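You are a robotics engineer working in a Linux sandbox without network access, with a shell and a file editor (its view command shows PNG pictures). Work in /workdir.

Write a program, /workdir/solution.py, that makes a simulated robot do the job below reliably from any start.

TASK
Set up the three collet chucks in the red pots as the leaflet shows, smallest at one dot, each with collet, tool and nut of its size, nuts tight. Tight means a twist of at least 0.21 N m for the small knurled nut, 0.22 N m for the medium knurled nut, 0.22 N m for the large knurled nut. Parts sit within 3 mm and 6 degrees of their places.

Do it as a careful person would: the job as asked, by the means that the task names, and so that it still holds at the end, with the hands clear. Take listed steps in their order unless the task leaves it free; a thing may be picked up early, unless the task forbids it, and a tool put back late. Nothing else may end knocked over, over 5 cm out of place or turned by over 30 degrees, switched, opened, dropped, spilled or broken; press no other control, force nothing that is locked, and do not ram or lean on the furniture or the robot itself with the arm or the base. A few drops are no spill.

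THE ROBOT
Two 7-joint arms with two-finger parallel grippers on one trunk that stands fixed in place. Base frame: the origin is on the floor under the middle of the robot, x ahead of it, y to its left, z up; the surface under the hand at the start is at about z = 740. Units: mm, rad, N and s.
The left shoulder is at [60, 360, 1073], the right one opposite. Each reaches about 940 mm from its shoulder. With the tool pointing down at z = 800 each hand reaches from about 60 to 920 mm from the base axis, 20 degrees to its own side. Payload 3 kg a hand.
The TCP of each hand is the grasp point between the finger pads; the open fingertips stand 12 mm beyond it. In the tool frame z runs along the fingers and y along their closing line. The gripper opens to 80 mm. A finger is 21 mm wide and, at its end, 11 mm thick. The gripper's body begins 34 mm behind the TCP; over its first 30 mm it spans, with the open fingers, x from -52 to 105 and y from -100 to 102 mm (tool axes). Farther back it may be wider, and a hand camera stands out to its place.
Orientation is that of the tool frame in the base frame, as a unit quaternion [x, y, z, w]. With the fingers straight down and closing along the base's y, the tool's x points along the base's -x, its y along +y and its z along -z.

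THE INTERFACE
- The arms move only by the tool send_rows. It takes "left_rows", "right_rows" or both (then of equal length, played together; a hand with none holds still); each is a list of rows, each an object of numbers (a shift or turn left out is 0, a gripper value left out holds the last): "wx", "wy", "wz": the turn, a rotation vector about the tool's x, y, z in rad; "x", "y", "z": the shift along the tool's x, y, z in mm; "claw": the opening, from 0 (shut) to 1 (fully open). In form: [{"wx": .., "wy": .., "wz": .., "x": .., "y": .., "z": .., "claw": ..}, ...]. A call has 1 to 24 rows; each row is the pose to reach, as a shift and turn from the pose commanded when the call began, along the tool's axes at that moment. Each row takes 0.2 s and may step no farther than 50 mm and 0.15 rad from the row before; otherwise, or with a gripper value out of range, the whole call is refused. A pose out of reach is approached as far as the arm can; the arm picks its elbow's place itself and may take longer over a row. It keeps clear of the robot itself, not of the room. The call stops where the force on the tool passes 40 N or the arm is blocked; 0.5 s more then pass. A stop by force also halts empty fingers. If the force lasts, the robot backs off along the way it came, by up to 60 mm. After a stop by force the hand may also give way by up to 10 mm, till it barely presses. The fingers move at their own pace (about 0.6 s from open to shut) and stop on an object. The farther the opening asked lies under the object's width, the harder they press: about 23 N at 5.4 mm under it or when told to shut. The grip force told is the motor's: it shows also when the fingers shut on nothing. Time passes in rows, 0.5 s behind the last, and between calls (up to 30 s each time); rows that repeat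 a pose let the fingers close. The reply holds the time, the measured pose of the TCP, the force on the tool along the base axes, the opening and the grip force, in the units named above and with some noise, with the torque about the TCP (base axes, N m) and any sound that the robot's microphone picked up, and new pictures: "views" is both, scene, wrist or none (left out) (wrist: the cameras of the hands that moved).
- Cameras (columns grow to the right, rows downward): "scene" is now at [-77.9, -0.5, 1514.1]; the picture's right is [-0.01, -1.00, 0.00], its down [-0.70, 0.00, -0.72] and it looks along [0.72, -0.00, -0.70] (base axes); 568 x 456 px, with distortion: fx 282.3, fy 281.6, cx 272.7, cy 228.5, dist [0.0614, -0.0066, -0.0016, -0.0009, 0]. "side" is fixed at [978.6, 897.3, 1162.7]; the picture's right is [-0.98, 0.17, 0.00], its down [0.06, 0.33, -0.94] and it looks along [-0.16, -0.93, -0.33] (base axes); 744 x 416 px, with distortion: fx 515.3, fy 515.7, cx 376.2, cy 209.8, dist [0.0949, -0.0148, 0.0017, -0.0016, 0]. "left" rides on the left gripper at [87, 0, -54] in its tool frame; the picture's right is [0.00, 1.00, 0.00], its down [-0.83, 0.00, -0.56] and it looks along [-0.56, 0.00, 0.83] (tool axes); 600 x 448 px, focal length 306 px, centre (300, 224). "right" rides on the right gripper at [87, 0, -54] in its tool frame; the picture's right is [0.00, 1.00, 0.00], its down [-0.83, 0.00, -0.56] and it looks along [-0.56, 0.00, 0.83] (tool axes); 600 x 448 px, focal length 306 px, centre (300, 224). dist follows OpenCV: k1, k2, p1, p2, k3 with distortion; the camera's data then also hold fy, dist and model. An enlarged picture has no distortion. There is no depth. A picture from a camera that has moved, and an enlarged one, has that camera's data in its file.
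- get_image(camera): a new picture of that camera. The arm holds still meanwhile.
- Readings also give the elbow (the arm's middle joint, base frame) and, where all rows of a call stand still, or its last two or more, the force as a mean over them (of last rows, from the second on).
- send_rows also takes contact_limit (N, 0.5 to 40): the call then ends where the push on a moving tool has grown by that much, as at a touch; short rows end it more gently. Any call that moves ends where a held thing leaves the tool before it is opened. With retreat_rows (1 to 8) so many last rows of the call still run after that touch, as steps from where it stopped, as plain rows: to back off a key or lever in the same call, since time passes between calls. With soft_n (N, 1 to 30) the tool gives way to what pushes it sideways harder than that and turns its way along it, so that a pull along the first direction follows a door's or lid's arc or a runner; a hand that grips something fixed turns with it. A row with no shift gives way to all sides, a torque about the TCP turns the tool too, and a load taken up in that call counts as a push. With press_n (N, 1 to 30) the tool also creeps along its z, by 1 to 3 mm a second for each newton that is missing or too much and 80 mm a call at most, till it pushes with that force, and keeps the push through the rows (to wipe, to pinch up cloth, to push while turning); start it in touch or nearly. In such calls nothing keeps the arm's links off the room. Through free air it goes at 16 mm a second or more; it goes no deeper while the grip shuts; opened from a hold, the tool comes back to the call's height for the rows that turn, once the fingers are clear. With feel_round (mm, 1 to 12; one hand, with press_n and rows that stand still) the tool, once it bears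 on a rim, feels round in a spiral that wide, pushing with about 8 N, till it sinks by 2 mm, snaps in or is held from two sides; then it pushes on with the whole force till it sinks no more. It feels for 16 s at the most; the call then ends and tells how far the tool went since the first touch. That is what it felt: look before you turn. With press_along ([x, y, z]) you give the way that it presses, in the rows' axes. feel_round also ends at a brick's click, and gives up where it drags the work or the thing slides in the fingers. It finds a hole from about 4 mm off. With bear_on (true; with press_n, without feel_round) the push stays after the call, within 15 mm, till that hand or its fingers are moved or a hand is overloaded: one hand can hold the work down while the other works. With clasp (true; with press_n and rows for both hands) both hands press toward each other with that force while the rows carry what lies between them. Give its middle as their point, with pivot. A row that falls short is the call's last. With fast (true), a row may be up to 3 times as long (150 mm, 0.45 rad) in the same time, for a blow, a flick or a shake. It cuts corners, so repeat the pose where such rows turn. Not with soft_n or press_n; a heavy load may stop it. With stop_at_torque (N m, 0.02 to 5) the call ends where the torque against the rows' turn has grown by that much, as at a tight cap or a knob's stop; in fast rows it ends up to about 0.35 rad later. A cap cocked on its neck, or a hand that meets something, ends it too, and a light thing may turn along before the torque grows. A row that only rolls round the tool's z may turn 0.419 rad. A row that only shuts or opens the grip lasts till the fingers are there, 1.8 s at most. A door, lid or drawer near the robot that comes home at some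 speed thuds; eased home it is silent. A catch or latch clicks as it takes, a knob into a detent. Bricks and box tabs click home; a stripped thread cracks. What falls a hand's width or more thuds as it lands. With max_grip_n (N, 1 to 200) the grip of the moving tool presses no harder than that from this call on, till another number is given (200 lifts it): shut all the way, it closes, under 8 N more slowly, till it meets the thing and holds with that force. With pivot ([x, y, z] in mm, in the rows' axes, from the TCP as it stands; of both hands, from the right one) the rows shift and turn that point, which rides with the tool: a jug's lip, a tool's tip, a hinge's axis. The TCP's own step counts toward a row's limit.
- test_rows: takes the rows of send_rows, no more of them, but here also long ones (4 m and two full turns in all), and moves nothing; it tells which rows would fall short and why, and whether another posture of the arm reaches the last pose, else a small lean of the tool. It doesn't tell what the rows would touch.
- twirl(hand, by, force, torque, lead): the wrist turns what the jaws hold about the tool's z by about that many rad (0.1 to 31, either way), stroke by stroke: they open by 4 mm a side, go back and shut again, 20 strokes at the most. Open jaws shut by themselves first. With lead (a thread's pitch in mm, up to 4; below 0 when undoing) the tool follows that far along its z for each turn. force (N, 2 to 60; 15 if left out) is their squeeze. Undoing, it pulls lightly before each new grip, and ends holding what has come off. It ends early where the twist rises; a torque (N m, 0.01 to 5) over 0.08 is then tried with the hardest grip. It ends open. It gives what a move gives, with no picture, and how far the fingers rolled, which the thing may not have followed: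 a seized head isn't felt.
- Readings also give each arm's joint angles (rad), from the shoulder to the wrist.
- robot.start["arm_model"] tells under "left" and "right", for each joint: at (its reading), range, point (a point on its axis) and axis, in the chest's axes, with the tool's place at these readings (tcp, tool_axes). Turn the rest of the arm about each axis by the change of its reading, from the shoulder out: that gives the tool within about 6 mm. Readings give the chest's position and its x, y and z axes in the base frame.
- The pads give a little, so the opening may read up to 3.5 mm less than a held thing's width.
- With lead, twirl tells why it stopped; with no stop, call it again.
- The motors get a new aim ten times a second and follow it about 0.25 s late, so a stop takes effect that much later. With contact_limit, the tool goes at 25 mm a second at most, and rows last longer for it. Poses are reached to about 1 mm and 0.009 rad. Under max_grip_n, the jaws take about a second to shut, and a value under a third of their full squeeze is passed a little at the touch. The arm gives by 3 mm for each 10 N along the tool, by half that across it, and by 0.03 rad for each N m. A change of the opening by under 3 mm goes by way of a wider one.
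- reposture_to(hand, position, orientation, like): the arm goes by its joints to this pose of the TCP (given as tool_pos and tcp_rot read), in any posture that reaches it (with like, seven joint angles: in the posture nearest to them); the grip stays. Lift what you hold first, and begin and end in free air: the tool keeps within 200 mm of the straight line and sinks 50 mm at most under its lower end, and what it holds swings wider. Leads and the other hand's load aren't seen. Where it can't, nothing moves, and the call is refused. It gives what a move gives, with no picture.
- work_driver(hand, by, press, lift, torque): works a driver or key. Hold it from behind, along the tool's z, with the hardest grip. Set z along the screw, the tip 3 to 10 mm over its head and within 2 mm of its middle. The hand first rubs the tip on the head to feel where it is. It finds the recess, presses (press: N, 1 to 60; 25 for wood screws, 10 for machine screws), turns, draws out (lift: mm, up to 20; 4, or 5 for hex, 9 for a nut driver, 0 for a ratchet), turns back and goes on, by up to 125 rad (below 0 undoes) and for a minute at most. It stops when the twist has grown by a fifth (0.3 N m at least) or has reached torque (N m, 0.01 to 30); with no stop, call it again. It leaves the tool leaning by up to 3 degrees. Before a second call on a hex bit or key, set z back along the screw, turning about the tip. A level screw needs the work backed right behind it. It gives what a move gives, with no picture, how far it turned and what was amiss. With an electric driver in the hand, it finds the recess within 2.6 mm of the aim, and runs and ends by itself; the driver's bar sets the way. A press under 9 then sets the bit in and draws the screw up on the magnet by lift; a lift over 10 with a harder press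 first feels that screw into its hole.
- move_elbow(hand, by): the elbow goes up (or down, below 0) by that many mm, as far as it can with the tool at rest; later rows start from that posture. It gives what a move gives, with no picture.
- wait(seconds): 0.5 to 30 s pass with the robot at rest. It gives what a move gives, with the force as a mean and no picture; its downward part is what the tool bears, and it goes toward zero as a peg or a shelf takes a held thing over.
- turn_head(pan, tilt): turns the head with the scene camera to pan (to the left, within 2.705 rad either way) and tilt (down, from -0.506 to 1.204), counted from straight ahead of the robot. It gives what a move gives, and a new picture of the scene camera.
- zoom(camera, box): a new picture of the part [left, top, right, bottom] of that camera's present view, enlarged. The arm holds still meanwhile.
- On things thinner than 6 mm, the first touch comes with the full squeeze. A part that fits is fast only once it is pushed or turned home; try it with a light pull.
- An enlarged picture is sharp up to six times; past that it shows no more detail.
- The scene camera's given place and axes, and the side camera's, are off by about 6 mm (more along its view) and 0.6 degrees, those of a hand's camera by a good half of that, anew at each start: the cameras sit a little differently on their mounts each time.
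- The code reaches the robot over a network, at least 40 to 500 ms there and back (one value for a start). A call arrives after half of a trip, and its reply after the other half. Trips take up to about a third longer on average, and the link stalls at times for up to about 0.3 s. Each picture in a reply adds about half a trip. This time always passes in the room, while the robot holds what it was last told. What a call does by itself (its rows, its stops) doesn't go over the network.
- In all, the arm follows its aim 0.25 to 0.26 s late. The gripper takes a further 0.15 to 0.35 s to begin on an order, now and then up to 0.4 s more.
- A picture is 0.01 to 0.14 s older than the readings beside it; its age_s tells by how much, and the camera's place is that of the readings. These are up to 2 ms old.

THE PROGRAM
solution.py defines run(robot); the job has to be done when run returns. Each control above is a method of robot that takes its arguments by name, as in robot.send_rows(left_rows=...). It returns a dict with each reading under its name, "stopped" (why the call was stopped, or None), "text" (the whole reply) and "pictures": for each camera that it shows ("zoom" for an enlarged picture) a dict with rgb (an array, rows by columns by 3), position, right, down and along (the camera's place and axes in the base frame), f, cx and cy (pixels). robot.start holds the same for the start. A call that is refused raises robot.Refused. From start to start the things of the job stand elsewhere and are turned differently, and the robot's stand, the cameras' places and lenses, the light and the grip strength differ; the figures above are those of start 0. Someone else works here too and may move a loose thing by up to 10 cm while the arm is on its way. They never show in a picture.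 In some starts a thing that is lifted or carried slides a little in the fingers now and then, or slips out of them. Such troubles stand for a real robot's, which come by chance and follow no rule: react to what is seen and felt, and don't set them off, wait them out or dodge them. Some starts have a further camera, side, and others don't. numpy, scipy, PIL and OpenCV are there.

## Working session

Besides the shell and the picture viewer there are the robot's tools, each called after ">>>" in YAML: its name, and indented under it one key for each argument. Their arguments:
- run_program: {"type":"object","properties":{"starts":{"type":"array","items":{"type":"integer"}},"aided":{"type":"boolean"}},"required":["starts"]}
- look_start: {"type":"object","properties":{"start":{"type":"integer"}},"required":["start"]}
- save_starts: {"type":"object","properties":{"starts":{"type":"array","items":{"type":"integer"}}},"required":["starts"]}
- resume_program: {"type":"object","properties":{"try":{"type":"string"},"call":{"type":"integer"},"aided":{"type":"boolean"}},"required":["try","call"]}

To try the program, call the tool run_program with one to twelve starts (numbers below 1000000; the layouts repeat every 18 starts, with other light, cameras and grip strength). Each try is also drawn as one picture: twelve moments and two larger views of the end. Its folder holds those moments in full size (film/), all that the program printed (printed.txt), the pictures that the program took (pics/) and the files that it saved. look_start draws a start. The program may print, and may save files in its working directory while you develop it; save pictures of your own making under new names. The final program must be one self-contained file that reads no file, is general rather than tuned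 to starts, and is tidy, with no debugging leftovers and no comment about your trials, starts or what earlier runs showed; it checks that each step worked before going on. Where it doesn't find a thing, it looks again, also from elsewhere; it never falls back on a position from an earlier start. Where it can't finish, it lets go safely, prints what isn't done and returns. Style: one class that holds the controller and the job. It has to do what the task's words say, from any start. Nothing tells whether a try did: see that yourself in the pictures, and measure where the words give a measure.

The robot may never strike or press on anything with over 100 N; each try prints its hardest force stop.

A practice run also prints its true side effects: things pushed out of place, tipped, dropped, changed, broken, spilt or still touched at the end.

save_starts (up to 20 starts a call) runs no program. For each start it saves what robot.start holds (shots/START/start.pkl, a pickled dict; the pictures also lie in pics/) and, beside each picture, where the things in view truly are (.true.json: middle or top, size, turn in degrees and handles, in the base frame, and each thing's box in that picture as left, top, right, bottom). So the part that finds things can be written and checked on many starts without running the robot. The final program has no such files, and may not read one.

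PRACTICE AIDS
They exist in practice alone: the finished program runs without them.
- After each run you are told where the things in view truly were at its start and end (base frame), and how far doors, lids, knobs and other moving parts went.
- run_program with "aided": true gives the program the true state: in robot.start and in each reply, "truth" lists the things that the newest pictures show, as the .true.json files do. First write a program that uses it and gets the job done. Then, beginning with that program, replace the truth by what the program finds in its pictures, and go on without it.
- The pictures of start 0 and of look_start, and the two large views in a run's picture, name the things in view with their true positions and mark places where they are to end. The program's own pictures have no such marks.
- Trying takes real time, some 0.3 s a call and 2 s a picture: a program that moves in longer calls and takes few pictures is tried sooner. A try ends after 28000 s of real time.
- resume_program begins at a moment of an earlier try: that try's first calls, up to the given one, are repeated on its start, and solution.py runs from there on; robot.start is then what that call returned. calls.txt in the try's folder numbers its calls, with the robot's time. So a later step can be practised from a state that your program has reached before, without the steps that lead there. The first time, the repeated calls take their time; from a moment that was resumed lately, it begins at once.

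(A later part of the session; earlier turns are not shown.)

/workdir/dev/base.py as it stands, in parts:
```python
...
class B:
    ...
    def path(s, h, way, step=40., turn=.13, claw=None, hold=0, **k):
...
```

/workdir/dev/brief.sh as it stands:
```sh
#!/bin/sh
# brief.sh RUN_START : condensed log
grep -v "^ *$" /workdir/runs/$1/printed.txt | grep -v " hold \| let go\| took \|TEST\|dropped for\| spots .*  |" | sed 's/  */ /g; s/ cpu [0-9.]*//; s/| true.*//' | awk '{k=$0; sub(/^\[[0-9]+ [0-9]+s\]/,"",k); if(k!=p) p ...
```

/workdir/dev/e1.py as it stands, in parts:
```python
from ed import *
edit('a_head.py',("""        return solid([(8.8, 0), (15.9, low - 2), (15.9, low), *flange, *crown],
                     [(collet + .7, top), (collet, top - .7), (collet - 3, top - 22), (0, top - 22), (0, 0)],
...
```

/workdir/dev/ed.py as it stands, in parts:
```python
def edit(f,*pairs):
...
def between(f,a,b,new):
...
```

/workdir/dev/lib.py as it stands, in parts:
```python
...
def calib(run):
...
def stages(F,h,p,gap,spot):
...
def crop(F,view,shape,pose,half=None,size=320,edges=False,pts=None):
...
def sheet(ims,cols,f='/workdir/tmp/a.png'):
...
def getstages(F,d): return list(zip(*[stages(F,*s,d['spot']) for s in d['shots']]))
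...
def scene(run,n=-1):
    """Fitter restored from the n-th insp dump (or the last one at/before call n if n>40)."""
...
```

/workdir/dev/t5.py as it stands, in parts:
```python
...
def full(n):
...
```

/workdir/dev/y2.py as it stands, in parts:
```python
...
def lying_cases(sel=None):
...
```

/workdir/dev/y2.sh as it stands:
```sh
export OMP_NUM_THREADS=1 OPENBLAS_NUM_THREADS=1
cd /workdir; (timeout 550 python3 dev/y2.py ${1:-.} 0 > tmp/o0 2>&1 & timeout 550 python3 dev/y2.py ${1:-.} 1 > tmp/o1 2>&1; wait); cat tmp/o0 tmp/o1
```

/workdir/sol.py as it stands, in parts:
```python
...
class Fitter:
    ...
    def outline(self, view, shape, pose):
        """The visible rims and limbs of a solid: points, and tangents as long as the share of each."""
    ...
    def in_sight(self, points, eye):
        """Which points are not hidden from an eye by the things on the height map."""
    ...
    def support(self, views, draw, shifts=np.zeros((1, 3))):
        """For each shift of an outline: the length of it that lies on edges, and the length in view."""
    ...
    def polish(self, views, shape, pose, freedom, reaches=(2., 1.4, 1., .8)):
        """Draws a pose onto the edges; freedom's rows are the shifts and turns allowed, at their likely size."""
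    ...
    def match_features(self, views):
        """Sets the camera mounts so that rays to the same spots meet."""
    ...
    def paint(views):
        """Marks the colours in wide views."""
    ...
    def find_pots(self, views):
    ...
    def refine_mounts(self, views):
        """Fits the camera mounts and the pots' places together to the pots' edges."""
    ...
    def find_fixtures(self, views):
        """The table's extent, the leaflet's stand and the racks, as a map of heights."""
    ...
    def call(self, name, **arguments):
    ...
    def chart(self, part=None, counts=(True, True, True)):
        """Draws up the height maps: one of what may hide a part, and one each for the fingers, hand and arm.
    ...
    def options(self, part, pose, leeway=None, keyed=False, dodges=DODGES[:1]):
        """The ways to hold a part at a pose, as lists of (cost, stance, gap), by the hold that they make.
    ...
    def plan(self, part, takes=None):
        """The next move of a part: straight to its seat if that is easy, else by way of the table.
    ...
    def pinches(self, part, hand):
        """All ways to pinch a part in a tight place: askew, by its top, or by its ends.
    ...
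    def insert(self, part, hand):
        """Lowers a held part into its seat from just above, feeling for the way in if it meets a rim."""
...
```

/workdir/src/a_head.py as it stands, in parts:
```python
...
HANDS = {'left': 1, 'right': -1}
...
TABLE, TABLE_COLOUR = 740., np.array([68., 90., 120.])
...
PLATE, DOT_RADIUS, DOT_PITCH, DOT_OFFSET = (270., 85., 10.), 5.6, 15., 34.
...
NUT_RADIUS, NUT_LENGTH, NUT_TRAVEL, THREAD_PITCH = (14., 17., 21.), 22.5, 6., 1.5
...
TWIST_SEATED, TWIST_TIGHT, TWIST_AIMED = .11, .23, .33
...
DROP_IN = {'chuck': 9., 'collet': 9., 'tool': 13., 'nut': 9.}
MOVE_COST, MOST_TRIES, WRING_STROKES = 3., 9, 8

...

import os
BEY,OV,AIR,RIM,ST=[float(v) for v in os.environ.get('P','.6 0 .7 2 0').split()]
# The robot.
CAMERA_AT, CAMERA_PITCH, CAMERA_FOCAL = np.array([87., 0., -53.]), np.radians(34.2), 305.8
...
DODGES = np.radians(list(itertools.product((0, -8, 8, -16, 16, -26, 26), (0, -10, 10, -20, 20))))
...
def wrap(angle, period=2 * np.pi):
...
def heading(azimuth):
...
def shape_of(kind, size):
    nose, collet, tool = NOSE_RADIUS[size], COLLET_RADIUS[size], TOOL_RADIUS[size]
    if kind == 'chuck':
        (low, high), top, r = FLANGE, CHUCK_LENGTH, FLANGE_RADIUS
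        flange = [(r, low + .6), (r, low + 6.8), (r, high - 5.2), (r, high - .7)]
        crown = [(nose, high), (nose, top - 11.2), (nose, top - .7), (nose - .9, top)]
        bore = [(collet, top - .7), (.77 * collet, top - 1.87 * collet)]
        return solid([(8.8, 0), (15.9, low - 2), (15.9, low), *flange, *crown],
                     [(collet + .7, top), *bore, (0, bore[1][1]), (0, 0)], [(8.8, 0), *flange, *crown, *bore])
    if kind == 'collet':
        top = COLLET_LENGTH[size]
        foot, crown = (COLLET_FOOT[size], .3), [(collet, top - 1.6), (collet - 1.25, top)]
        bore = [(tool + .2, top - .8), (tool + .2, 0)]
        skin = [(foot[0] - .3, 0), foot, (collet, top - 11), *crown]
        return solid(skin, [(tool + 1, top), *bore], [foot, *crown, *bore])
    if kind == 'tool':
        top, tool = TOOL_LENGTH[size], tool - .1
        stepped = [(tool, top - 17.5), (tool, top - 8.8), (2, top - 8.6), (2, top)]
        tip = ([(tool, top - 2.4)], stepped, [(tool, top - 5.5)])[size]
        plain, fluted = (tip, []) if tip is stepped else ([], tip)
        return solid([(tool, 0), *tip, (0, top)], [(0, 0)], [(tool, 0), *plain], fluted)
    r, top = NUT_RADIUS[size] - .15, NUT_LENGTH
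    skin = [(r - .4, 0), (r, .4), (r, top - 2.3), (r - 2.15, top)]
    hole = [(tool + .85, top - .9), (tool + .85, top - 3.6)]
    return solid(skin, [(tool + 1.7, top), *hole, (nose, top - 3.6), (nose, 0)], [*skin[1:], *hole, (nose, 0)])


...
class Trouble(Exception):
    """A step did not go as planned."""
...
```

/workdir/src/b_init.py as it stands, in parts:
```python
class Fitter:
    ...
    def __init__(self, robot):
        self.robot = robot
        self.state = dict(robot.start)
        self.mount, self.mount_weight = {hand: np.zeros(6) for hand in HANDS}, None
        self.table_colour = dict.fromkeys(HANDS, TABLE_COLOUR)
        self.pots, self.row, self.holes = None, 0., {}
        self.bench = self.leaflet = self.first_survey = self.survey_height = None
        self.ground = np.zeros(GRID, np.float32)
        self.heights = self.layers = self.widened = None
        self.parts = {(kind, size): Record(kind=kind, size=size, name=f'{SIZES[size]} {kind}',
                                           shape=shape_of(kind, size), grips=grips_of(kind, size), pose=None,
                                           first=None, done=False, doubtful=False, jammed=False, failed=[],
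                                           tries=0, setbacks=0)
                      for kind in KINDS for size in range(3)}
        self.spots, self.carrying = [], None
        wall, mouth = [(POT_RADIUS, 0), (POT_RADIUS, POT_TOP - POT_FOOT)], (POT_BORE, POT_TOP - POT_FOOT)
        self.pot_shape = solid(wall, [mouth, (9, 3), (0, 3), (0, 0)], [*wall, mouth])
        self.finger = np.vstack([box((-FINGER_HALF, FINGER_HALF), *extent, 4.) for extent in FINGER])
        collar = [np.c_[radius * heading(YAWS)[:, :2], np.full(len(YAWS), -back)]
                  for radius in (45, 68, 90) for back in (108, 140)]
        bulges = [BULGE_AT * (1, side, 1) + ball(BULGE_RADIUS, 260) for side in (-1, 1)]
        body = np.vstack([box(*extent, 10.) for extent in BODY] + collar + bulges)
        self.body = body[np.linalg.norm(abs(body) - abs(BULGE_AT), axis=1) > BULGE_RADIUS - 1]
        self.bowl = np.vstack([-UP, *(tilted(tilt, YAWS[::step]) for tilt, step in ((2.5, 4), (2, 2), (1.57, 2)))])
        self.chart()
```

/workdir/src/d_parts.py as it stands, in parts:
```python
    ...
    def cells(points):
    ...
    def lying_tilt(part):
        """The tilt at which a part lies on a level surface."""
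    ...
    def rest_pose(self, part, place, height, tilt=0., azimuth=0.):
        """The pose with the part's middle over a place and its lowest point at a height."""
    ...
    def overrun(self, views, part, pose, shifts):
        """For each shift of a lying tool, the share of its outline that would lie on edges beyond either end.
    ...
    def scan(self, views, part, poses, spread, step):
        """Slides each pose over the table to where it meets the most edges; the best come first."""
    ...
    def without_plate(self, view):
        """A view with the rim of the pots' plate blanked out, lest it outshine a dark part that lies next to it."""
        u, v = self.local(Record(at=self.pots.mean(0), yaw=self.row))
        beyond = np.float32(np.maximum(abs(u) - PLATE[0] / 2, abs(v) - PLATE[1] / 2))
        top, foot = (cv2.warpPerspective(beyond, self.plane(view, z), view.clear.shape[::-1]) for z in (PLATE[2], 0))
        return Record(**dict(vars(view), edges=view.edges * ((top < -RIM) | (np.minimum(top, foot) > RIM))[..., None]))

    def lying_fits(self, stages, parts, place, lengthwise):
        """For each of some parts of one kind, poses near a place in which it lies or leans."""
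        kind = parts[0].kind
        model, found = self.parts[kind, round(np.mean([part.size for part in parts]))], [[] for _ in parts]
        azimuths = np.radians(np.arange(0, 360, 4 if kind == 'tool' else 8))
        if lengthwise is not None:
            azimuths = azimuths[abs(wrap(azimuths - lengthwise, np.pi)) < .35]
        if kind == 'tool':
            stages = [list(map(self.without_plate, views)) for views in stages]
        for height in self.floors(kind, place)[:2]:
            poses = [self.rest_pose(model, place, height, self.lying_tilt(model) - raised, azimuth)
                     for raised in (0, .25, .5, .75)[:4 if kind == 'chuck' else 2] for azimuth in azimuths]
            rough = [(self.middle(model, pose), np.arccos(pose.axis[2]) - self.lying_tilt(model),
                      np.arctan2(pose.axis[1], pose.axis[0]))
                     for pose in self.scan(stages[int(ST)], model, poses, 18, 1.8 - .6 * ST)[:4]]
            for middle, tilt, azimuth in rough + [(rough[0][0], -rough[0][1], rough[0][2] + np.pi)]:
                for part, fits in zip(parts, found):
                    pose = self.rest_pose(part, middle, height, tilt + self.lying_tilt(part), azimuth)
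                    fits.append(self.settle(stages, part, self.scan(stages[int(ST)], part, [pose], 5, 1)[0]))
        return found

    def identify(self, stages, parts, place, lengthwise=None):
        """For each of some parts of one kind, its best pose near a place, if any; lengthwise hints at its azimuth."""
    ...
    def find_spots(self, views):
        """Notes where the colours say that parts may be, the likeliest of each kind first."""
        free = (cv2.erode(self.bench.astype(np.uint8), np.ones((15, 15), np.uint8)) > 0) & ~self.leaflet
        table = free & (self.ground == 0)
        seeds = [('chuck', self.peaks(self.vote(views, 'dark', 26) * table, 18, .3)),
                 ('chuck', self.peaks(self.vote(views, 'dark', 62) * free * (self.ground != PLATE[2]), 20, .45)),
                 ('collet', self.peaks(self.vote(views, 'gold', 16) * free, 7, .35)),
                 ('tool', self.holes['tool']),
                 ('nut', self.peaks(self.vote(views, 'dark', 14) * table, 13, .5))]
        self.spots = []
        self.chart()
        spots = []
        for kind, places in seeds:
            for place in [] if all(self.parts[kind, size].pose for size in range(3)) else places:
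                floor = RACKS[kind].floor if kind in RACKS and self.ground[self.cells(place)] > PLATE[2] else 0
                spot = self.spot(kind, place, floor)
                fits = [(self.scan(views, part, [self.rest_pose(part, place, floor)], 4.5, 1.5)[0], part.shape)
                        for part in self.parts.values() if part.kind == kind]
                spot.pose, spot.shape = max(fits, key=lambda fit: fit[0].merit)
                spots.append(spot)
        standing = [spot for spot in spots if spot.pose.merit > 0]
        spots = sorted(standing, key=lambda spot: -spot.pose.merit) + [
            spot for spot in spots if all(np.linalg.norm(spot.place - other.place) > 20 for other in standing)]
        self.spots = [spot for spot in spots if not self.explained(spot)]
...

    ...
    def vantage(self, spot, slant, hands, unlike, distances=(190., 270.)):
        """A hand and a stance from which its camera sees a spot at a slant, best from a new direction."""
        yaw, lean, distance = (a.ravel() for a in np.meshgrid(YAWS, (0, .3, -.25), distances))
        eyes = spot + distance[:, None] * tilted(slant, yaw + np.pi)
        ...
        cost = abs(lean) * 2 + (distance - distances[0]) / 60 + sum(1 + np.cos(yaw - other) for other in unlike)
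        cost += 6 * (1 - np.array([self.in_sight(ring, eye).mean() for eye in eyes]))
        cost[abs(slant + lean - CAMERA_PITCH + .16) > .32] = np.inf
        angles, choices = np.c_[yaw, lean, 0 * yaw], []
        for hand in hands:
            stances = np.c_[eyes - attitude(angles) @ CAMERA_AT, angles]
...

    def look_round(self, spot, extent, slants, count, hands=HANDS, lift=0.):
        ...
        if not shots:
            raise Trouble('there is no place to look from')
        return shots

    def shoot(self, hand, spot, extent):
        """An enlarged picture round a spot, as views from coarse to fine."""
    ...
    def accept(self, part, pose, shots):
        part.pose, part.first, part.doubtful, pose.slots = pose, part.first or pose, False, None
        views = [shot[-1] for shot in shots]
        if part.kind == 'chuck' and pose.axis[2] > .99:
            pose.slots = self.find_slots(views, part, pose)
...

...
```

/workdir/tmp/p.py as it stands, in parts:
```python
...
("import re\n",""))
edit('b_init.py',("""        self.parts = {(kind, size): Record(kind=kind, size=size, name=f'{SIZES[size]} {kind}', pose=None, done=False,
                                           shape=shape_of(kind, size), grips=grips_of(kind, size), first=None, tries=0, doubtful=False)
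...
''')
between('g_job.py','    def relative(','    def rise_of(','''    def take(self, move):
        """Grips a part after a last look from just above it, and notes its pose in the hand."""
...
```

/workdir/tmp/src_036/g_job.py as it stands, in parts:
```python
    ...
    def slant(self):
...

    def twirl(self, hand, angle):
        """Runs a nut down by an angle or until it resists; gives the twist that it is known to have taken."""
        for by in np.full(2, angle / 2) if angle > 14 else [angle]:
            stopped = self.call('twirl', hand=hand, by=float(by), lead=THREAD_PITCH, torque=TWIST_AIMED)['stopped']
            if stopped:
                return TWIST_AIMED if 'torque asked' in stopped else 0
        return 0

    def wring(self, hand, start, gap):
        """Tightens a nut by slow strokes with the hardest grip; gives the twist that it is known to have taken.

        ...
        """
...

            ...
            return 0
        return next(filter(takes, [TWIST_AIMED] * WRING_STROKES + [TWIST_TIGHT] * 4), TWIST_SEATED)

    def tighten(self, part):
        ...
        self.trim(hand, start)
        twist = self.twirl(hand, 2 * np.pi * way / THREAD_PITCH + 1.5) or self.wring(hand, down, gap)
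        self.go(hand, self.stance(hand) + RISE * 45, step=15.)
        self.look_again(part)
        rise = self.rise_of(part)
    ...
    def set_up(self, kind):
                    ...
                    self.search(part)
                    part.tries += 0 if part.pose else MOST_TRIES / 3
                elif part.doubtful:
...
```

View /workdir/tmp/a.png

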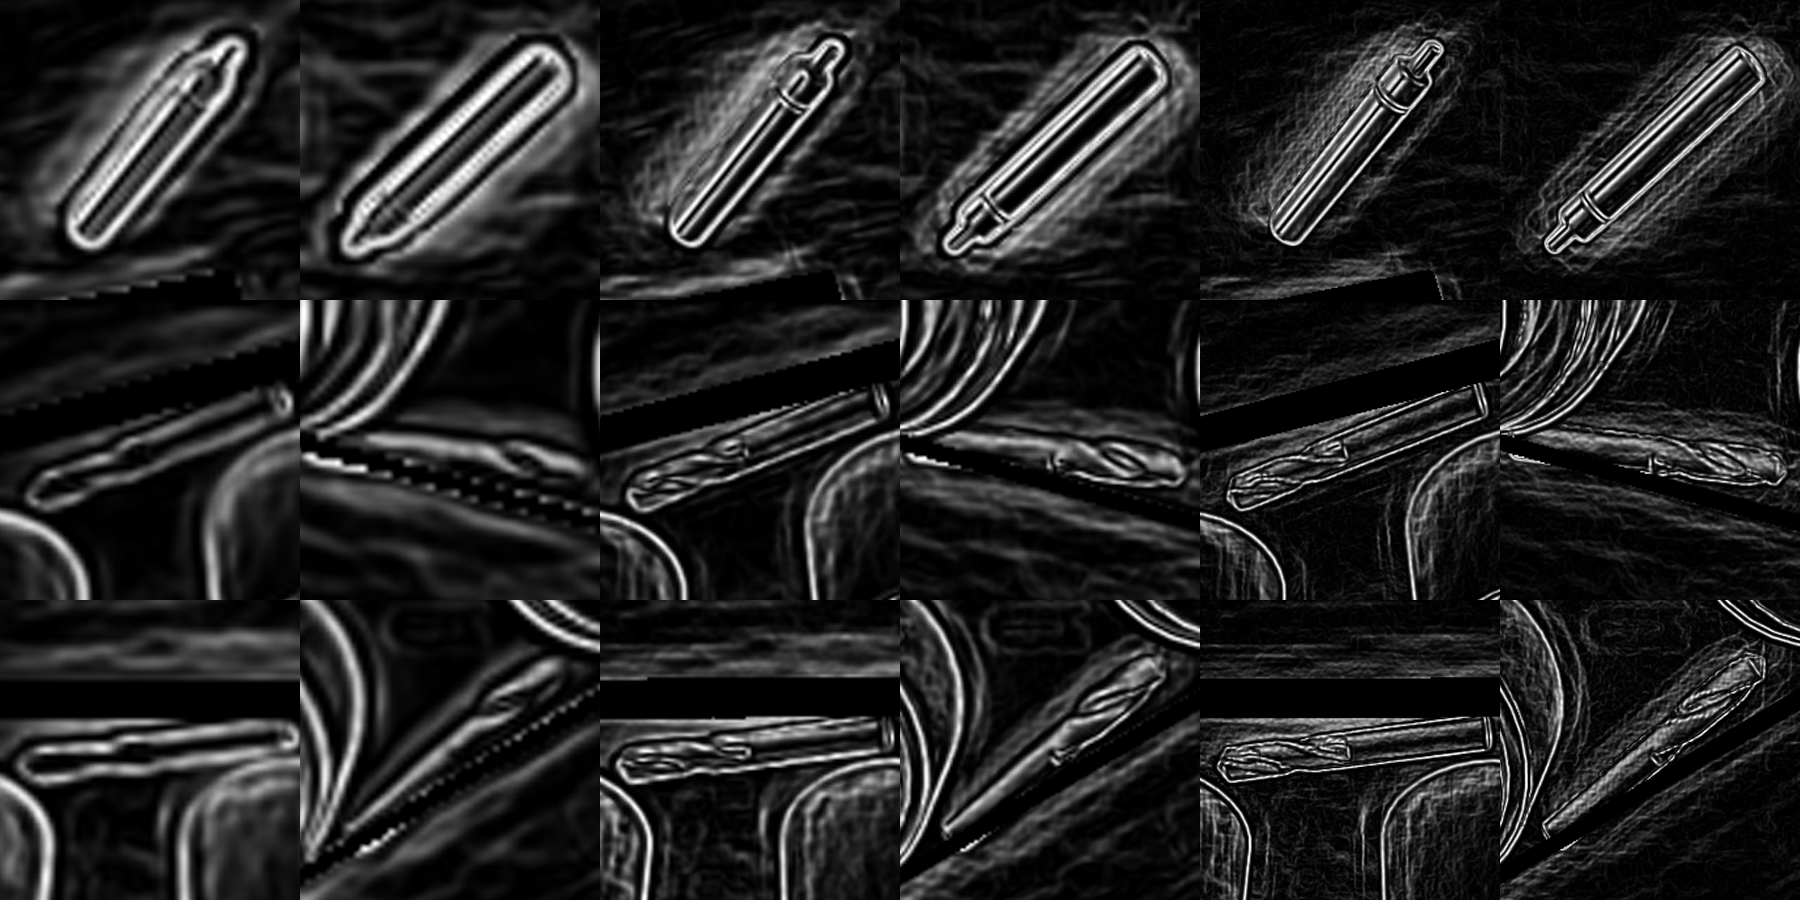

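```bash
cd /workdir && cat > dev/y5.py <<'E'
from lib import *
F,d=scene('036_start9',855); F.ground[F.ground==np.float32(11.4)]=10; p=F.parts['tool',0]
ax=heading(np.radians(99.)); p.pose=Record(foot=np.array([604.3,45,753.9])-ax*33,axis=ax,slots=None); print(F.pots,F.row)
F.spots=[]; F.chart(p,(False,True,True))
t=F.options(p,p.pose,dodges=DODGES); print(sum(map(len,t.values())))
for h in HANDS:
    P=sorted(F.pinches(p,h),key=lambda x:x.cost); print(h,len(P))
    for m in P[:6]: print('   ',round(float(m.cost),1),m.take,m.sidle,round(float(m.open)))
E
export OMP_NUM_THREADS=1 OPENBLAS_NUM_THREADS=1; timeout 300 python3 dev/y5.py; sh dev/brief.sh 036_start9 | tail -22; for p in ".6 0 1 2 1" ; do echo $p; P=$p sh dev/y2.sh | grep "BAD\|bad\|start9:"; done
```

```text
[[570.25 189.6 ]
 [570.2   99.75]
 [570.07   9.9 ]] -1.5718287500408457
0
left 8
    2.9 [623.62  48.06 763.01  -2.98  -0.5    0.  ] [-17.78  -2.82   0.  ] 72
    5.1 [623.31  43.   763.11  -3.25  -0.35   0.  ] [-17.9    1.88   0.  ] 70
    5.2 [623.46  42.99 761.85  -0.1    0.4    0.  ] [-17.9    1.88  -0.  ] 70
    5.3 [624.15  48.14 764.49   0.16   0.7    0.  ] [-17.78  -2.82  -0.  ] 72
    6.0 [623.75  42.96 761.33  -3.25  -0.5    0.  ] [-17.9    1.88   0.  ] 70
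    6.7 [623.89  42.94 761.03  -0.1    0.55   0.  ] [-17.9    1.88  -0.  ] 70
right 4
    6.1 [623.31  43.   763.11   3.04  -0.35   0.  ] [-17.9    1.88   0.  ] 70
    6.6 [623.46  42.99 761.85  -0.1    0.4    0.  ] [-17.9    1.88  -0.  ] 70
    8.1 [623.75  42.96 761.33   3.04  -0.5    0.  ] [-17.9    1.88   0.  ] 70
    10.1 [623.68  47.64 763.5    3.3   -0.5   -0.15] [-17.78  -2.82   0.  ] 72
[735 1348s] insp tool [570. 190. 871.]
[745 1361s] insp tool [570. 100. 871.]
[755 1374s] insp tool [570. 10. 871.]
[755 1374s] spots tool (570,190)0 
[765 1390s] insp tool [570. 190. 871.]
[822 1481s] spots tool (596,59)0 (660,-237)-65 (570,190)0 (570,100)0 (570,10)0 
[834 1500s] insp tool [596. 59. 784.] 0:0.38/27
[834 1500s] = small tool [606. 46. 758.] t82 m0.38 E[2.4 0.5 3.7] tt90
[834 1500s] NOPLAN small tool
[838 1516s] ESCAPE small tool left [619.96 46.5 764.41 -3.07 -0.5 0. ] [-11.97 -0.87 0. ] [442.87 -75.29 756.36 -4.12 -0.5 0. ] 71
the small tool may have been moved; trying again
[855 1542s] = small tool [607. 43. 756.] t83 m0.40 E[ 2.5 -1.7 2.3] tt90
[859 1551s] PLAN medium tool right (0, 0, None) [ 660.26 -124.2 800.25 0.52 -0. 0. ] [570.9 99.34 889.25 0.52 -0. 0. ] 26 26 cost 0.7
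[888 1594s] = medium tool [571. 100. 869.] t0 m0.42 E[-0.4 -0.4 0. ] tt0
[889 1594s] PLAN large tool right (0, 0, None) [ 660.33 -180.43 802.25 3.14 -0. 0. ] [570.51 9.38 889.25 3.14 -0. 0. ] 28 28 cost 0.3
[922 1641s] = large tool [571. 10. 868.] t0 m0.54 E[-0. -0. 0.] tt0
[922 1641s] NOPLAN small tool
[925 1655s] ESCAPE small tool left [620.2 44.13 767.4 0.06 0.55 0. ] [-11.98 -0.73 -0. ] [442.94 -75.42 758.66 -0.99 0.55 0. ] 72
the fingers missed the small tool; trying again
Giving up: not every tool could be set up
Not done: small tool, small nut, medium nut, large nut
END 938 1682.8 ++++++-++---
.6 0 1 2 1
027_start6:1194 1 [709.0, -83.0, 745.0] 90 [ 0.24  0.55  3.37 -0.87  5.59] 0.48 BAD
029_start38:1372 2 [845.0, -177.0, 746.0] 90 [ 0.6   0.36  3.05 -0.13  0.64] 0.44 BAD
029_start41:1345 1 [789.0, 49.0, 745.0] 90 [0.3  0.56 2.42 1.16 3.11] 0.52 BAD
029_start43:1697 1 [613.0, -37.0, 755.0] 90 [ 0.64 -0.2   1.66 -0.9   3.41] 0.43 BAD
036_start9:595 0 [604.0, 45.0, 754.0] 90 None None BAD
036_start9:834 0 [604.0, 45.0, 754.0] 90 [-1.19 -2.25  3.32 -0.1   0.01] 0.35 BAD
6 bad of 42 67.12989926338196
036_start9:714 0 [604.0, 45.0, 754.0] 90 [-1.39 -1.86  2.82  0.57  1.14] 0.36 BAD
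036_start9:855 0 [604.0, 45.0, 754.0] 90 [-0.35 -1.46  1.45  1.97  2.19] 0.37 
1 bad of 42 72.96484565734863
```

```bash
cd /workdir && cat > tmp/e.py <<'E'
import sys; sys.path.insert(0,'/workdir/dev')
from ed import *
between('d_parts.py','    def overrun(self','    def check_ends','''    def scan(self, views, part, poses, spread, step):
        """Slides each pose over the table to where it meets the most edges; the best come first."""
        steps = np.arange(-spread, spread + .1, step)
        shifts, tried = np.array([(x, y, 0) for x in steps for y in steps]), []
        for pose in poses:
            found, total = self.support(views, lambda view: self.outline(view, part.shape, pose), shifts)
            merit = found - .15 * total
            tried.append(Record(foot=pose.foot + shifts[merit.argmax()], axis=pose.axis, merit=merit.max()))
        return sorted(tried, key=lambda pose: -pose.merit)

    def discount(self, views, part, pose):
        """Marks down the fit of a lying tool whose edges go on beyond its ends, or that floats or is sunk in."""
        found, total = self.support(views, lambda view: self.outline(view, part.shape, pose),
                                    pose.axis * part.shape.length * np.array([[-BEY], [BEY]]))
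        share = np.clip(2.5 * (1 - (found / total).max() / max(pose.match, .01)), 0, 1)
        line = pose.foot + np.linspace(-4, part.shape.length + 4, 40)[:, None] * pose.axis
        gaps = line[:, 2] - part.shape.radius - TABLE - self.heights[self.cells(line)]
        if gaps.reshape(2, -1).min(1).max() > OV or (gaps < -2.5).mean() > .3:
            share *= AIR
        pose.match, pose.merit = pose.match * share, pose.merit - abs(pose.merit) * (1 - share)
        return pose

    def settle(self, stages, part, pose, rests=True):
        """Polishes a pose from coarse views to fine; one that rests leaves its rest only if that fits better."""
        loose, upright, free = np.diag([4, 4, 4, .1, .1, .1]), abs(pose.axis[2]) > .99, pose
        for views in stages:
            pose = self.polish(views, part.shape, pose, loose[[0, 1, 5]], (1.6, 1.))
            free = self.polish(views, part.shape, free, loose, (1.6, 1.))
        if part.kind == 'tool':
            return pose if upright else max((self.discount(stages[-1], part, fit) for fit in (pose, free)),
                                            key=lambda fit: fit.merit)
        moved = np.linalg.norm(free.axis - pose.axis) > .025 or abs(free.foot[2] - pose.foot[2]) > 1.2
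        return free if free.match > pose.match + rests * (.04 if upright else .02) and (moved or not rests) else pose

''')
E
python3 tmp/e.py; ./build.sh; for p in ".6 1.2 .7 2 1" ".6 1.2 .6 2 1" ".6 1.2 .7 1.2 1"; do echo $p; P=$p sh dev/y2.sh | grep "BAD\|bad\|start9:"; done
```

```text
.6 1.2 .7 2 1
027_start6:1194 1 [709.0, -83.0, 745.0] 90 [-16.86   0.05   0.77   0.11   0.18] 0.55 BAD
029_start38:1372 2 [845.0, -177.0, 746.0] 90 [ 5.1  -0.09  0.75 -0.06  0.1 ] 0.51 BAD
036_start9:595 0 [604.0, 45.0, 754.0] 90 None None BAD
036_start9:834 0 [604.0, 45.0, 754.0] 90 None None BAD
4 bad of 42 71.60353326797485
027_start14:1291 0 [426.0, -35.0, 744.0] 90 [ 0.44 -0.02  0.61  0.23  5.22] 0.69 BAD
036_start9:714 0 [604.0, 45.0, 754.0] 90 None None BAD
036_start9:855 0 [604.0, 45.0, 754.0] 90 [-0.24 -0.11 -0.1   0.27  0.  ] 0.33 
2 bad of 42 76.44317603111267
.6 1.2 .6 2 1
027_start6:1194 1 [709.0, -83.0, 745.0] 90 [-16.86   0.05   0.77   0.11   0.18] 0.55 BAD
029_start38:1372 2 [845.0, -177.0, 746.0] 90 [ 5.1  -0.09  0.75 -0.06  0.1 ] 0.51 BAD
036_start9:595 0 [604.0, 45.0, 754.0] 90 None None BAD
036_start9:834 0 [604.0, 45.0, 754.0] 90 None None BAD
4 bad of 42 71.11434698104858
027_start14:1291 0 [426.0, -35.0, 744.0] 90 [ 0.44 -0.02  0.61  0.23  5.22] 0.69 BAD
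036_start9:714 0 [604.0, 45.0, 754.0] 90 None None BAD
036_start9:855 0 [604.0, 45.0, 754.0] 90 [-0.24 -0.11 -0.1   0.27  0.  ] 0.33 
2 bad of 42 77.44106245040894
.6 1.2 .7 1.2 1
027_start6:1194 1 [709.0, -83.0, 745.0] 90 [-16.86   0.05   0.77   0.11   0.18] 0.55 BAD
029_start38:1372 2 [845.0, -177.0, 746.0] 90 [ 5.1  -0.09  0.75 -0.06  0.1 ] 0.51 BAD
036_start9:595 0 [604.0, 45.0, 754.0] 90 [ 0.57 -0.05  0.13  1.81  2.97] 0.29 
036_start9:834 0 [604.0, 45.0, 754.0] 90 [ 0.06 -0.39 -0.1   0.41  0.  ] 0.31 
2 bad of 42 71.66460514068604
027_start14:1291 0 [426.0, -35.0, 744.0] 90 [ 0.44 -0.02  0.61  0.23  5.22] 0.69 BAD
036_start9:714 0 [604.0, 45.0, 754.0] 90 [-0.16 -0.27 -0.1   0.47  0.  ] 0.32 
036_start9:855 0 [604.0, 45.0, 754.0] 90 [-0.15 -0.17 -0.1   0.43  0.  ] 0.34 
1 bad of 42 77.56070470809937
```

```bash
cd /workdir && export OMP_NUM_THREADS=1 OPENBLAS_NUM_THREADS=1; sed -i 's/ ov {F.overrun[^}]*}//' dev/y4.py; P=".6 1.2 .7 1.2 1" timeout 300 python3 dev/y4.py '027_start6/d1194|029_start38/d1372|027_start14/d1291'; python3 - <<'E'
import sys; sys.path.insert(0,'/workdir/dev')
from y2 import *
ims=[]
for name,F,d,p,t in lying_cases('027_start6/d1194|029_start38/d1372|027_start14/d1291'):
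    ax=heading(np.radians(t['yaw']+90.))
    ims+=[crop(F,v,p.shape,Record(foot=np.array(t['centre'])-ax*p.shape.length/2,axis=ax),size=300) for v in getstages(F,d)[2]]
sheet(ims,6)
E
```

```text
027_start14:1291 [440.   -10.   752.77]
  true stage 0 ['149 0.69', '150 0.70']
  true stage 1 ['148 0.69', '151 0.71']
  true stage 2 ['136 0.64', '138 0.67']
   scan [([-8.0, 0.0, 8.0, 2.0, 14.0], 58), ([-7.0, 1.0, 8.0, -6.0, 14.0], 48), ([-8.0, 0.0, -0.0, -6.0, 0.0], 46)]
      [ 0.44 -0.02  0.61  0.23  5.22] m0.69 66 True
      [-0.39  0.08  2.04 -0.5   4.35] m0.47 45 True
      [-5.05 -0.04 -0.1  -0.26  0.  ] m0.59 53 True
      [-0.85  0.11  2.53 -0.44  4.2 ] m0.45 42 True
      [ 0.45  0.07  1.49 -0.02  2.36] m0.50 49 True
027_start6:1194 [711.14 -73.95 773.  ]
  true stage 0 ['142 0.57', '106 0.46']
  true stage 1 ['151 0.60', '98 0.44']
  true stage 2 ['130 0.54', '91 0.42']
   scan [([0.0, 1.0, -0.0, 1.0, 0.0], 126), ([-9.0, 0.0, -0.0, 1.0, 0.0], 102), ([0.0, 1.0, -0.0, -3.0, 0.0], 97)]
   scan [([0.0, 1.0, 5.0, 1.0, 0.0], 119), ([-9.0, 0.0, 5.0, 1.0, 0.0], 92), ([0.0, 1.0, 5.0, -3.0, 0.0], 89)]
      [0.62 0.1  0.79 0.14 0.07] m0.45 54 True
      [-8.14  0.07  0.79  0.11  0.09] m0.51 55 True
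      [0.62 0.1  0.79 0.15 0.07] m0.45 54 True
      [-16.86   0.05   0.77   0.11   0.18] m0.55 59 True
      [-0.3   0.09  0.81  0.19  0.  ] m0.34 34 True
      [1.01 0.99 5.84 0.67 3.15] m0.28 26 True
      [-7.04  0.89  5.43  0.68  3.03] m0.26 21 False
      [ 0.24  0.55  3.37 -0.87  5.59] m0.34 34 True
      [-6.7   0.94  5.71 -0.31  2.6 ] m0.28 24 False
      [0.93 1.04 6.27 0.43 1.48] m0.28 25 True
029_start38:1372 [ 841.57 -178.89  776.  ]
  true stage 0 ['74 0.44', '94 0.51']
  true stage 1 ['47 0.33', '72 0.43']
  true stage 2 ['38 0.30', '62 0.39']
   scan [([-1.0, 0.0, -0.0, 0.0, 0.0], 78), ([7.0, 1.0, -0.0, 0.0, 0.0], 77), ([-0.0, 1.0, -0.0, 4.0, 0.0], 69)]
   scan [([1.0, 0.0, 4.0, 0.0, 0.0], 76), ([7.0, 1.0, 4.0, 0.0, 0.0], 72), ([1.0, -1.0, 4.0, 4.0, 0.0], 62)]
      [ 0.19  0.08 -0.1  -0.18  0.  ] m0.36 22 True
      [ 6.85 -0.1   0.75 -0.04  0.02] m0.48 36 True
      [ 0.6   0.36  3.04 -0.1   0.56] m0.30 24 True
      [ 6.43  0.36 -0.1   0.13  0.  ] m0.35 19 True
      [ 5.1  -0.09  0.75 -0.06  0.1 ] m0.51 40 True
      [ 0.6   0.36  3.05 -0.13  0.64] m0.31 24 True
      [ 4.88  0.39  3.12 -0.26  1.03] m0.27 19 False
      [0.53 0.18 2.25 0.6  2.22] m0.28 20 True
      [ 1.71  2.47 13.31 -4.59 21.97] m0.22 13 False
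      [ 4.87  0.39  3.12 -0.26  1.02] m0.27 19 False
```

View /workdir/tmp/a.png

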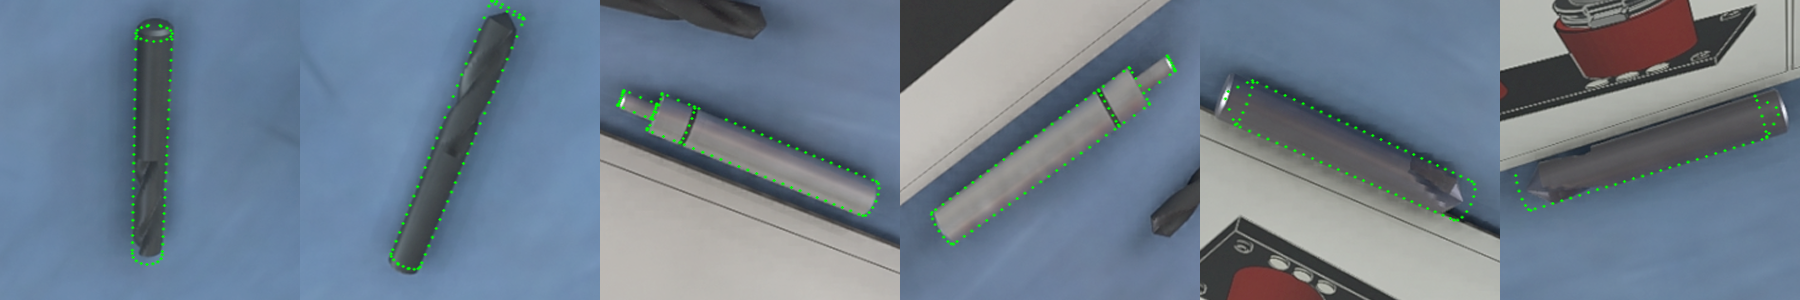

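```bash
cd /workdir && cat > tmp/e.py <<'E'
import sys; sys.path.insert(0,'/workdir/dev')
from ed import *
edit('d_parts.py',("""pose.axis * part.shape.length * np.array([[-BEY], [BEY]]))
        share = np.clip(2.5 * (1 - (found / total).max() / max(pose.match, .01)), 0, 1)""","""pose.axis * (part.shape.length + 3) * np.array([[-1], [1]]))
        share = np.clip(BEY * (1 - (found / (total + 15)).max() / max(pose.match, .01)), 0, 1)"""))
E
python3 tmp/e.py; ./build.sh; for p in "1.6 1.2 .7 1.2 1" "1.3 1.2 .7 1.2 1" "1.6 1.2 .7 1.2 0"; do echo $p; P=$p sh dev/y2.sh | grep "BAD\|bad\|start9:"; done
```

```text
1.6 1.2 .7 1.2 1
027_start6:1194 1 [709.0, -83.0, 745.0] 90 [-16.86   0.05   0.77   0.11   0.18] 0.55 BAD
029_start38:1372 2 [845.0, -177.0, 746.0] 90 [ 5.1  -0.09  0.75 -0.06  0.1 ] 0.51 BAD
029_start41:1468 2 [627.0, -176.0, 746.0] 90 [ 4.58 -0.72  2.19  0.15  0.1 ] 0.33 BAD
036_start9:595 0 [604.0, 45.0, 754.0] 90 [ 0.57 -0.05  0.13  1.81  2.97] 0.29 
036_start9:834 0 [604.0, 45.0, 754.0] 90 [ 0.06 -0.39 -0.1   0.41  0.  ] 0.31 
3 bad of 42 70.60256218910217
027_start14:1291 0 [426.0, -35.0, 744.0] 90 [ 0.44 -0.02  0.61  0.23  5.22] 0.69 BAD
036_start9:714 0 [604.0, 45.0, 754.0] 90 [-0.16 -0.27 -0.1   0.47  0.  ] 0.32 
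036_start9:855 0 [604.0, 45.0, 754.0] 90 [-0.15 -0.17 -0.1   0.43  0.  ] 0.34 
1 bad of 42 76.25634145736694
1.3 1.2 .7 1.2 1
027_start6:1194 1 [709.0, -83.0, 745.0] 90 [-16.86   0.05   0.77   0.11   0.18] 0.55 BAD
029_start38:1372 2 [845.0, -177.0, 746.0] 90 [ 5.1  -0.09  0.75 -0.06  0.1 ] 0.51 BAD
029_start41:1468 2 [627.0, -176.0, 746.0] 90 [ 4.58 -0.72  2.19  0.15  0.1 ] 0.33 BAD
036_start9:595 0 [604.0, 45.0, 754.0] 90 [ 0.57 -0.05  0.13  1.81  2.97] 0.29 
036_start9:834 0 [604.0, 45.0, 754.0] 90 [ 0.06 -0.39 -0.1   0.41  0.  ] 0.3 
3 bad of 42 69.56829690933228
027_start14:1291 0 [426.0, -35.0, 744.0] 90 [ 0.44 -0.02  0.61  0.23  5.22] 0.69 BAD
036_start9:714 0 [604.0, 45.0, 754.0] 90 [-0.16 -0.27 -0.1   0.47  0.  ] 0.32 
036_start9:855 0 [604.0, 45.0, 754.0] 90 [-0.15 -0.17 -0.1   0.43  0.  ] 0.34 
1 bad of 42 75.31167364120483
1.6 1.2 .7 1.2 0
027_start6:1194 1 [709.0, -83.0, 745.0] 90 [-8.14  0.07  0.79  0.11  0.09] 0.51 BAD
029_start41:1468 2 [627.0, -176.0, 746.0] 90 [ 4.56 -0.72  2.2   0.16  0.09] 0.33 BAD
036_start9:595 0 [604.0, 45.0, 754.0] 90 None None BAD
036_start9:834 0 [604.0, 45.0, 754.0] 90 None None BAD
4 bad of 42 66.89158964157104
029_start41:1450 2 [627.0, -176.0, 746.0] 90 [ 4.84 -0.13  0.41  0.24  0.41] 0.37 BAD
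036_start9:714 0 [604.0, 45.0, 754.0] 90 None None BAD
036_start9:855 0 [604.0, 45.0, 754.0] 90 [-1.33 -2.74 -0.26 -5.6   7.47] 0.29 BAD
3 bad of 42 69.68157482147217
```

```bash
cd /workdir && cat > tmp/e.py <<'E'
import sys; sys.path.insert(0,'/workdir/dev')
from ed import *
edit('d_parts.py',("""        gaps = line[:, 2] - part.shape.radius - TABLE - self.heights[self.cells(line)]
        if gaps.reshape(2, -1).min(1).max() > OV or (gaps < -2.5).mean() > .3:""","""        floor = self.heights[self.cells(line)]
        gaps = line[:, 2] - part.shape.radius - TABLE - floor
        if gaps.reshape(2, -1).min(1).max() > OV or np.mean((gaps < -2.5) & (floor == PLATE[2])) > .3:"""))
E
python3 tmp/e.py; ./build.sh; for p in "1.6 1.2 .7 1.2 1" "2 1.2 .7 1.2 1" ; do echo $p; P=$p sh dev/y2.sh | grep "BAD\|bad\|start9:"; done;  P="1.6 1.2 .7 1.2 1" timeout 300 python3 dev/y4.py '029_start41/d1468'
```

```text
1.6 1.2 .7 1.2 1
029_start38:1372 2 [845.0, -177.0, 746.0] 90 [ 5.1  -0.09  0.75 -0.06  0.1 ] 0.51 BAD
029_start41:1468 2 [627.0, -176.0, 746.0] 90 [ 4.58 -0.72  2.19  0.15  0.1 ] 0.33 BAD
036_start9:595 0 [604.0, 45.0, 754.0] 90 [ 0.57 -0.05  0.13  1.81  2.97] 0.29 
036_start9:834 0 [604.0, 45.0, 754.0] 90 [ 0.06 -0.39 -0.1   0.41  0.  ] 0.31 
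2 bad of 42 77.09210205078125
027_start14:1291 0 [426.0, -35.0, 744.0] 90 [ 0.44 -0.02  0.61  0.23  5.22] 0.69 BAD
036_start9:714 0 [604.0, 45.0, 754.0] 90 [-0.16 -0.27 -0.1   0.47  0.  ] 0.32 
036_start9:855 0 [604.0, 45.0, 754.0] 90 [-0.15 -0.17 -0.1   0.43  0.  ] 0.34 
1 bad of 42 84.11595392227173
2 1.2 .7 1.2 1
029_start38:1372 2 [845.0, -177.0, 746.0] 90 [ 5.1  -0.09  0.75 -0.06  0.1 ] 0.51 BAD
036_start9:595 0 [604.0, 45.0, 754.0] 90 [ 0.57 -0.05  0.13  1.81  2.97] 0.29 
036_start9:834 0 [604.0, 45.0, 754.0] 90 [ 0.06 -0.39 -0.1   0.41  0.  ] 0.31 
1 bad of 42 82.24986743927002
027_start14:1291 0 [426.0, -35.0, 744.0] 90 [ 0.44 -0.02  0.61  0.23  5.22] 0.69 BAD
036_start9:714 0 [604.0, 45.0, 754.0] 90 [-0.16 -0.27 -0.1   0.47  0.  ] 0.32 
036_start9:855 0 [604.0, 45.0, 754.0] 90 [-0.15 -0.17 -0.1   0.43  0.  ] 0.34 
1 bad of 42 87.96957850456238
029_start41:1468 [ 626.39 -176.47  745.33]
  true stage 0 ['94 0.44', '110 0.48']
  true stage 1 ['83 0.41', '110 0.48']
  true stage 2 ['58 0.33', '81 0.40']
   scan [([0.0, -1.0, -0.0, 1.0, 0.0], 85), ([5.0, -1.0, -0.0, 1.0, 0.0], 70), ([0.0, -1.0, -0.0, -3.0, 0.0], 67)]
   scan [([2.0, 9.0, 12.0, 1.0, 0.0], 52), ([2.0, 9.0, 12.0, 1.0, 0.0], 46), ([4.0, -5.0, 21.0, -3.0, 14.0], 43)]
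      [ 0.16 -1.03  1.73 -0.73  1.55] m0.26 26 False
      [ 4.61 -0.72  2.18  0.15  0.12] m0.33 31 True
      [ 0.17 -1.03  1.74 -0.72  1.53] m0.26 26 False
      [ 5.2  -1.23  3.   -1.58  4.18] m0.27 21 False
      [ 4.58 -0.72  2.19  0.15  0.1 ] m0.33 31 True
      [ 2.54  8.96 11.48  0.13  0.02] m0.22 13 False
      [ 6.82  8.98 11.42  0.26  0.39] m0.20 12 False
      [ 6.21 -5.31 18.81 -0.05  1.22] m0.24 17 False
      [12.97 -5.33 20.78  2.92 16.67] m0.17 5 False
      [ 6.82  8.98 11.42  0.26  0.39] m0.20 12 False
```

```bash
cd /workdir && cat > tmp/e.py <<'E'
import sys,re; sys.path.insert(0,'/workdir/dev')
from ed import *
between('a_head.py','import os\n','# The robot.','')
edit('a_head.py',("MOVE_COST, MOST_TRIES, WRING_STROKES = 3., 9, 8","MOVE_COST, MOST_TRIES, SEARCH_TRIES, WRING_STROKES, WRING_STOPS = 3., 15, 3, 8, 3"))
edit('b_init.py',("self.spots, self.carrying = [], None","self.spots, self.looks, self.carrying = [], [], None"))
edit('d_parts.py',("np.clip(BEY * (1","np.clip(2 * (1"),("> OV or","> 1.2 or"),("share *= AIR","share *= .7"),
 ("((top < -RIM) | (np.minimum(top, foot) > RIM))","((top < -1.2) | (np.minimum(top, foot) > 1.2))"),
 ("""        if kind == 'tool':
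            stages = [list(map(self.without_plate, views)) for views in stages]
""","""        views, step = stages[0], 1.8
        if kind == 'tool':
            stages = [list(map(self.without_plate, stage)) for stage in stages]
            views, step = stages[1], 1.2
"""),
 ("self.scan(stages[int(ST)], model, poses, 18, 1.8 - .6 * ST)","self.scan(views, model, poses, 18, step)"),
 ("self.scan(stages[int(ST)], part,","self.scan(views, part,"),
 ("""        cost += 6 * (1 - np.array([self.in_sight(ring, eye).mean() for eye in eyes]))
""","""        cost += 6 * (1 - np.array([self.in_sight(ring, eye).mean() for eye in eyes]))
        cost += sum(1.5 * (abs(wrap(yaw - other)) < .5) for place, other in self.looks
                    if np.linalg.norm(place - spot) < 25)
"""),
 ("""            raise Trouble('there is no place to look from')
        return shots
""","""            raise Trouble('there is no place to look from')
        self.looks += [(spot, yaw) for yaw in yaws]
        return shots
"""),
 ('''        """A hand and a stance from which its camera sees a spot at a slant, best from a new direction."""
''','''        """A hand and a stance from which its camera sees a spot at a slant.

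        It is best far round from the yaws in unlike, and not where the spot was lately looked at from in vain.
        """
'''),
 ("""        part.pose, part.first, part.doubtful, pose.slots = pose, part.first or pose, False, None
        views = [shot[-1] for shot in shots]
""","""        part.pose, part.first, part.doubtful, pose.slots = pose, part.first or pose, False, None
        views, self.looks = [shot[-1] for shot in shots], []
"""))
edit('g_job.py',("0 if part.pose else MOST_TRIES / 3","0 if part.pose else SEARCH_TRIES"),
 ("""        twist = self.twirl(hand, 2 * np.pi * way / THREAD_PITCH + 1.5) or self.wring(hand, down, gap)
""","""        self.twirl(hand, 2 * np.pi * way / THREAD_PITCH + 1.5)
        twist = self.wring(hand, down, gap)
"""),
 ("""        return next(filter(takes, [TWIST_AIMED] * WRING_STROKES + [TWIST_TIGHT] * 4), TWIST_SEATED)
""","""        if list(itertools.islice(filter(takes, [TWIST_AIMED] * WRING_STROKES), WRING_STOPS)):
            return TWIST_AIMED
        return next(filter(takes, [TWIST_TIGHT] * 4), TWIST_SEATED)
"""))
between('g_job.py','    def twirl(self','    def wring(','''    def twirl(self, hand, angle):
        """Runs a nut down by an angle or until it resists."""
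        for by in np.full(2, angle / 2) if angle > 14 else [angle]:
            if self.call('twirl', hand=hand, by=float(by), lead=THREAD_PITCH, torque=TWIST_AIMED)['stopped']:
                break

''')
E
python3 tmp/e.py; ./build.sh; python3 dev/lint.py; cat dev/strokes.py | head -30; cat > dev/mem.py <<'E'
import tracemalloc,resource
from lib import *
def rep(t): 
    c,p=tracemalloc.get_traced_memory(); print(t,'now',c>>20,'peak',p>>20,'rss',resource.getrusage(0).ru_maxrss>>10,flush=True); tracemalloc.reset_peak()
tracemalloc.start(); rep('start')
F,V,d=calib('036_start9'); del d; rep('views')
S=V[:12]; F.paint(S); rep('paint'); F.match_features(S); rep('match'); F.find_pots(S); rep('pots'); F.refine_mounts(S); rep('refine'); F.find_fixtures(S); rep('fix'); F.find_spots(S); rep('spots')
del V,S
F,d=scene('036_start9',855); rep('scene')
st=getstages(F,d); F.identify(st,[F.parts['tool',0]],d['spot'][:2]); rep('ident tool'); F.identify(st,[F.parts['chuck',k] for k in range(3)],d['spot'][:2]); rep('ident chuck')
p=F.parts['chuck',2]; p.pose=F.rest_pose(p,np.array([450,-100.]),0,F.lying_tilt(p),0); p.pose.slots=None; F.chart(p)
F.plan(p); rep('plan'); F.pinches(p,'left'); rep('pinches')
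E
export OMP_NUM_THREADS=1 OPENBLAS_NUM_THREADS=1; timeout 500 python3 dev/mem.py
```

```text
unused local read_dots view
unused local find_fixtures view
UNDEFINED follow gap
UNDEFINED follow step
unread field None
1717 lines
import sys,glob
for f in sorted(glob.glob(f'/workdir/runs/{sys.argv[1]}_start*/calls.txt')):
    C=[l.split() for l in open(f) if l.split() and l.split()[0].isdigit()]
    out=[]
    for i,c in enumerate(C):
        if c[3]=='twirl' and C[i+1][3]!='twirl':
            j=i+1
            while C[j][3]=='send_rows': j+=1
            k=(j-i-2)//4
            out.append('twirl-stop' if k==0 else ' '.join('%.1f'%(float(C[i+3+4*n][1])-float(C[i+2+4*n][1])) for n in range(k)))
    print(f[14:-10],' | '.join(out))
start now 0 peak 0 rss 90
views now 186 peak 220 rss 327
paint now 201 peak 203 rss 327
match now 202 peak 216 rss 374
pots now 202 peak 210 rss 374
refine now 202 peak 204 rss 374
fix now 202 peak 220 rss 374
spots now 202 peak 211 rss 374
scene now 9 peak 202 rss 374
ident tool now 27 peak 46 rss 374
ident chuck now 27 peak 35 rss 374
plan now 37 peak 65 rss 374
pinches now 40 peak 402 rss 694
```

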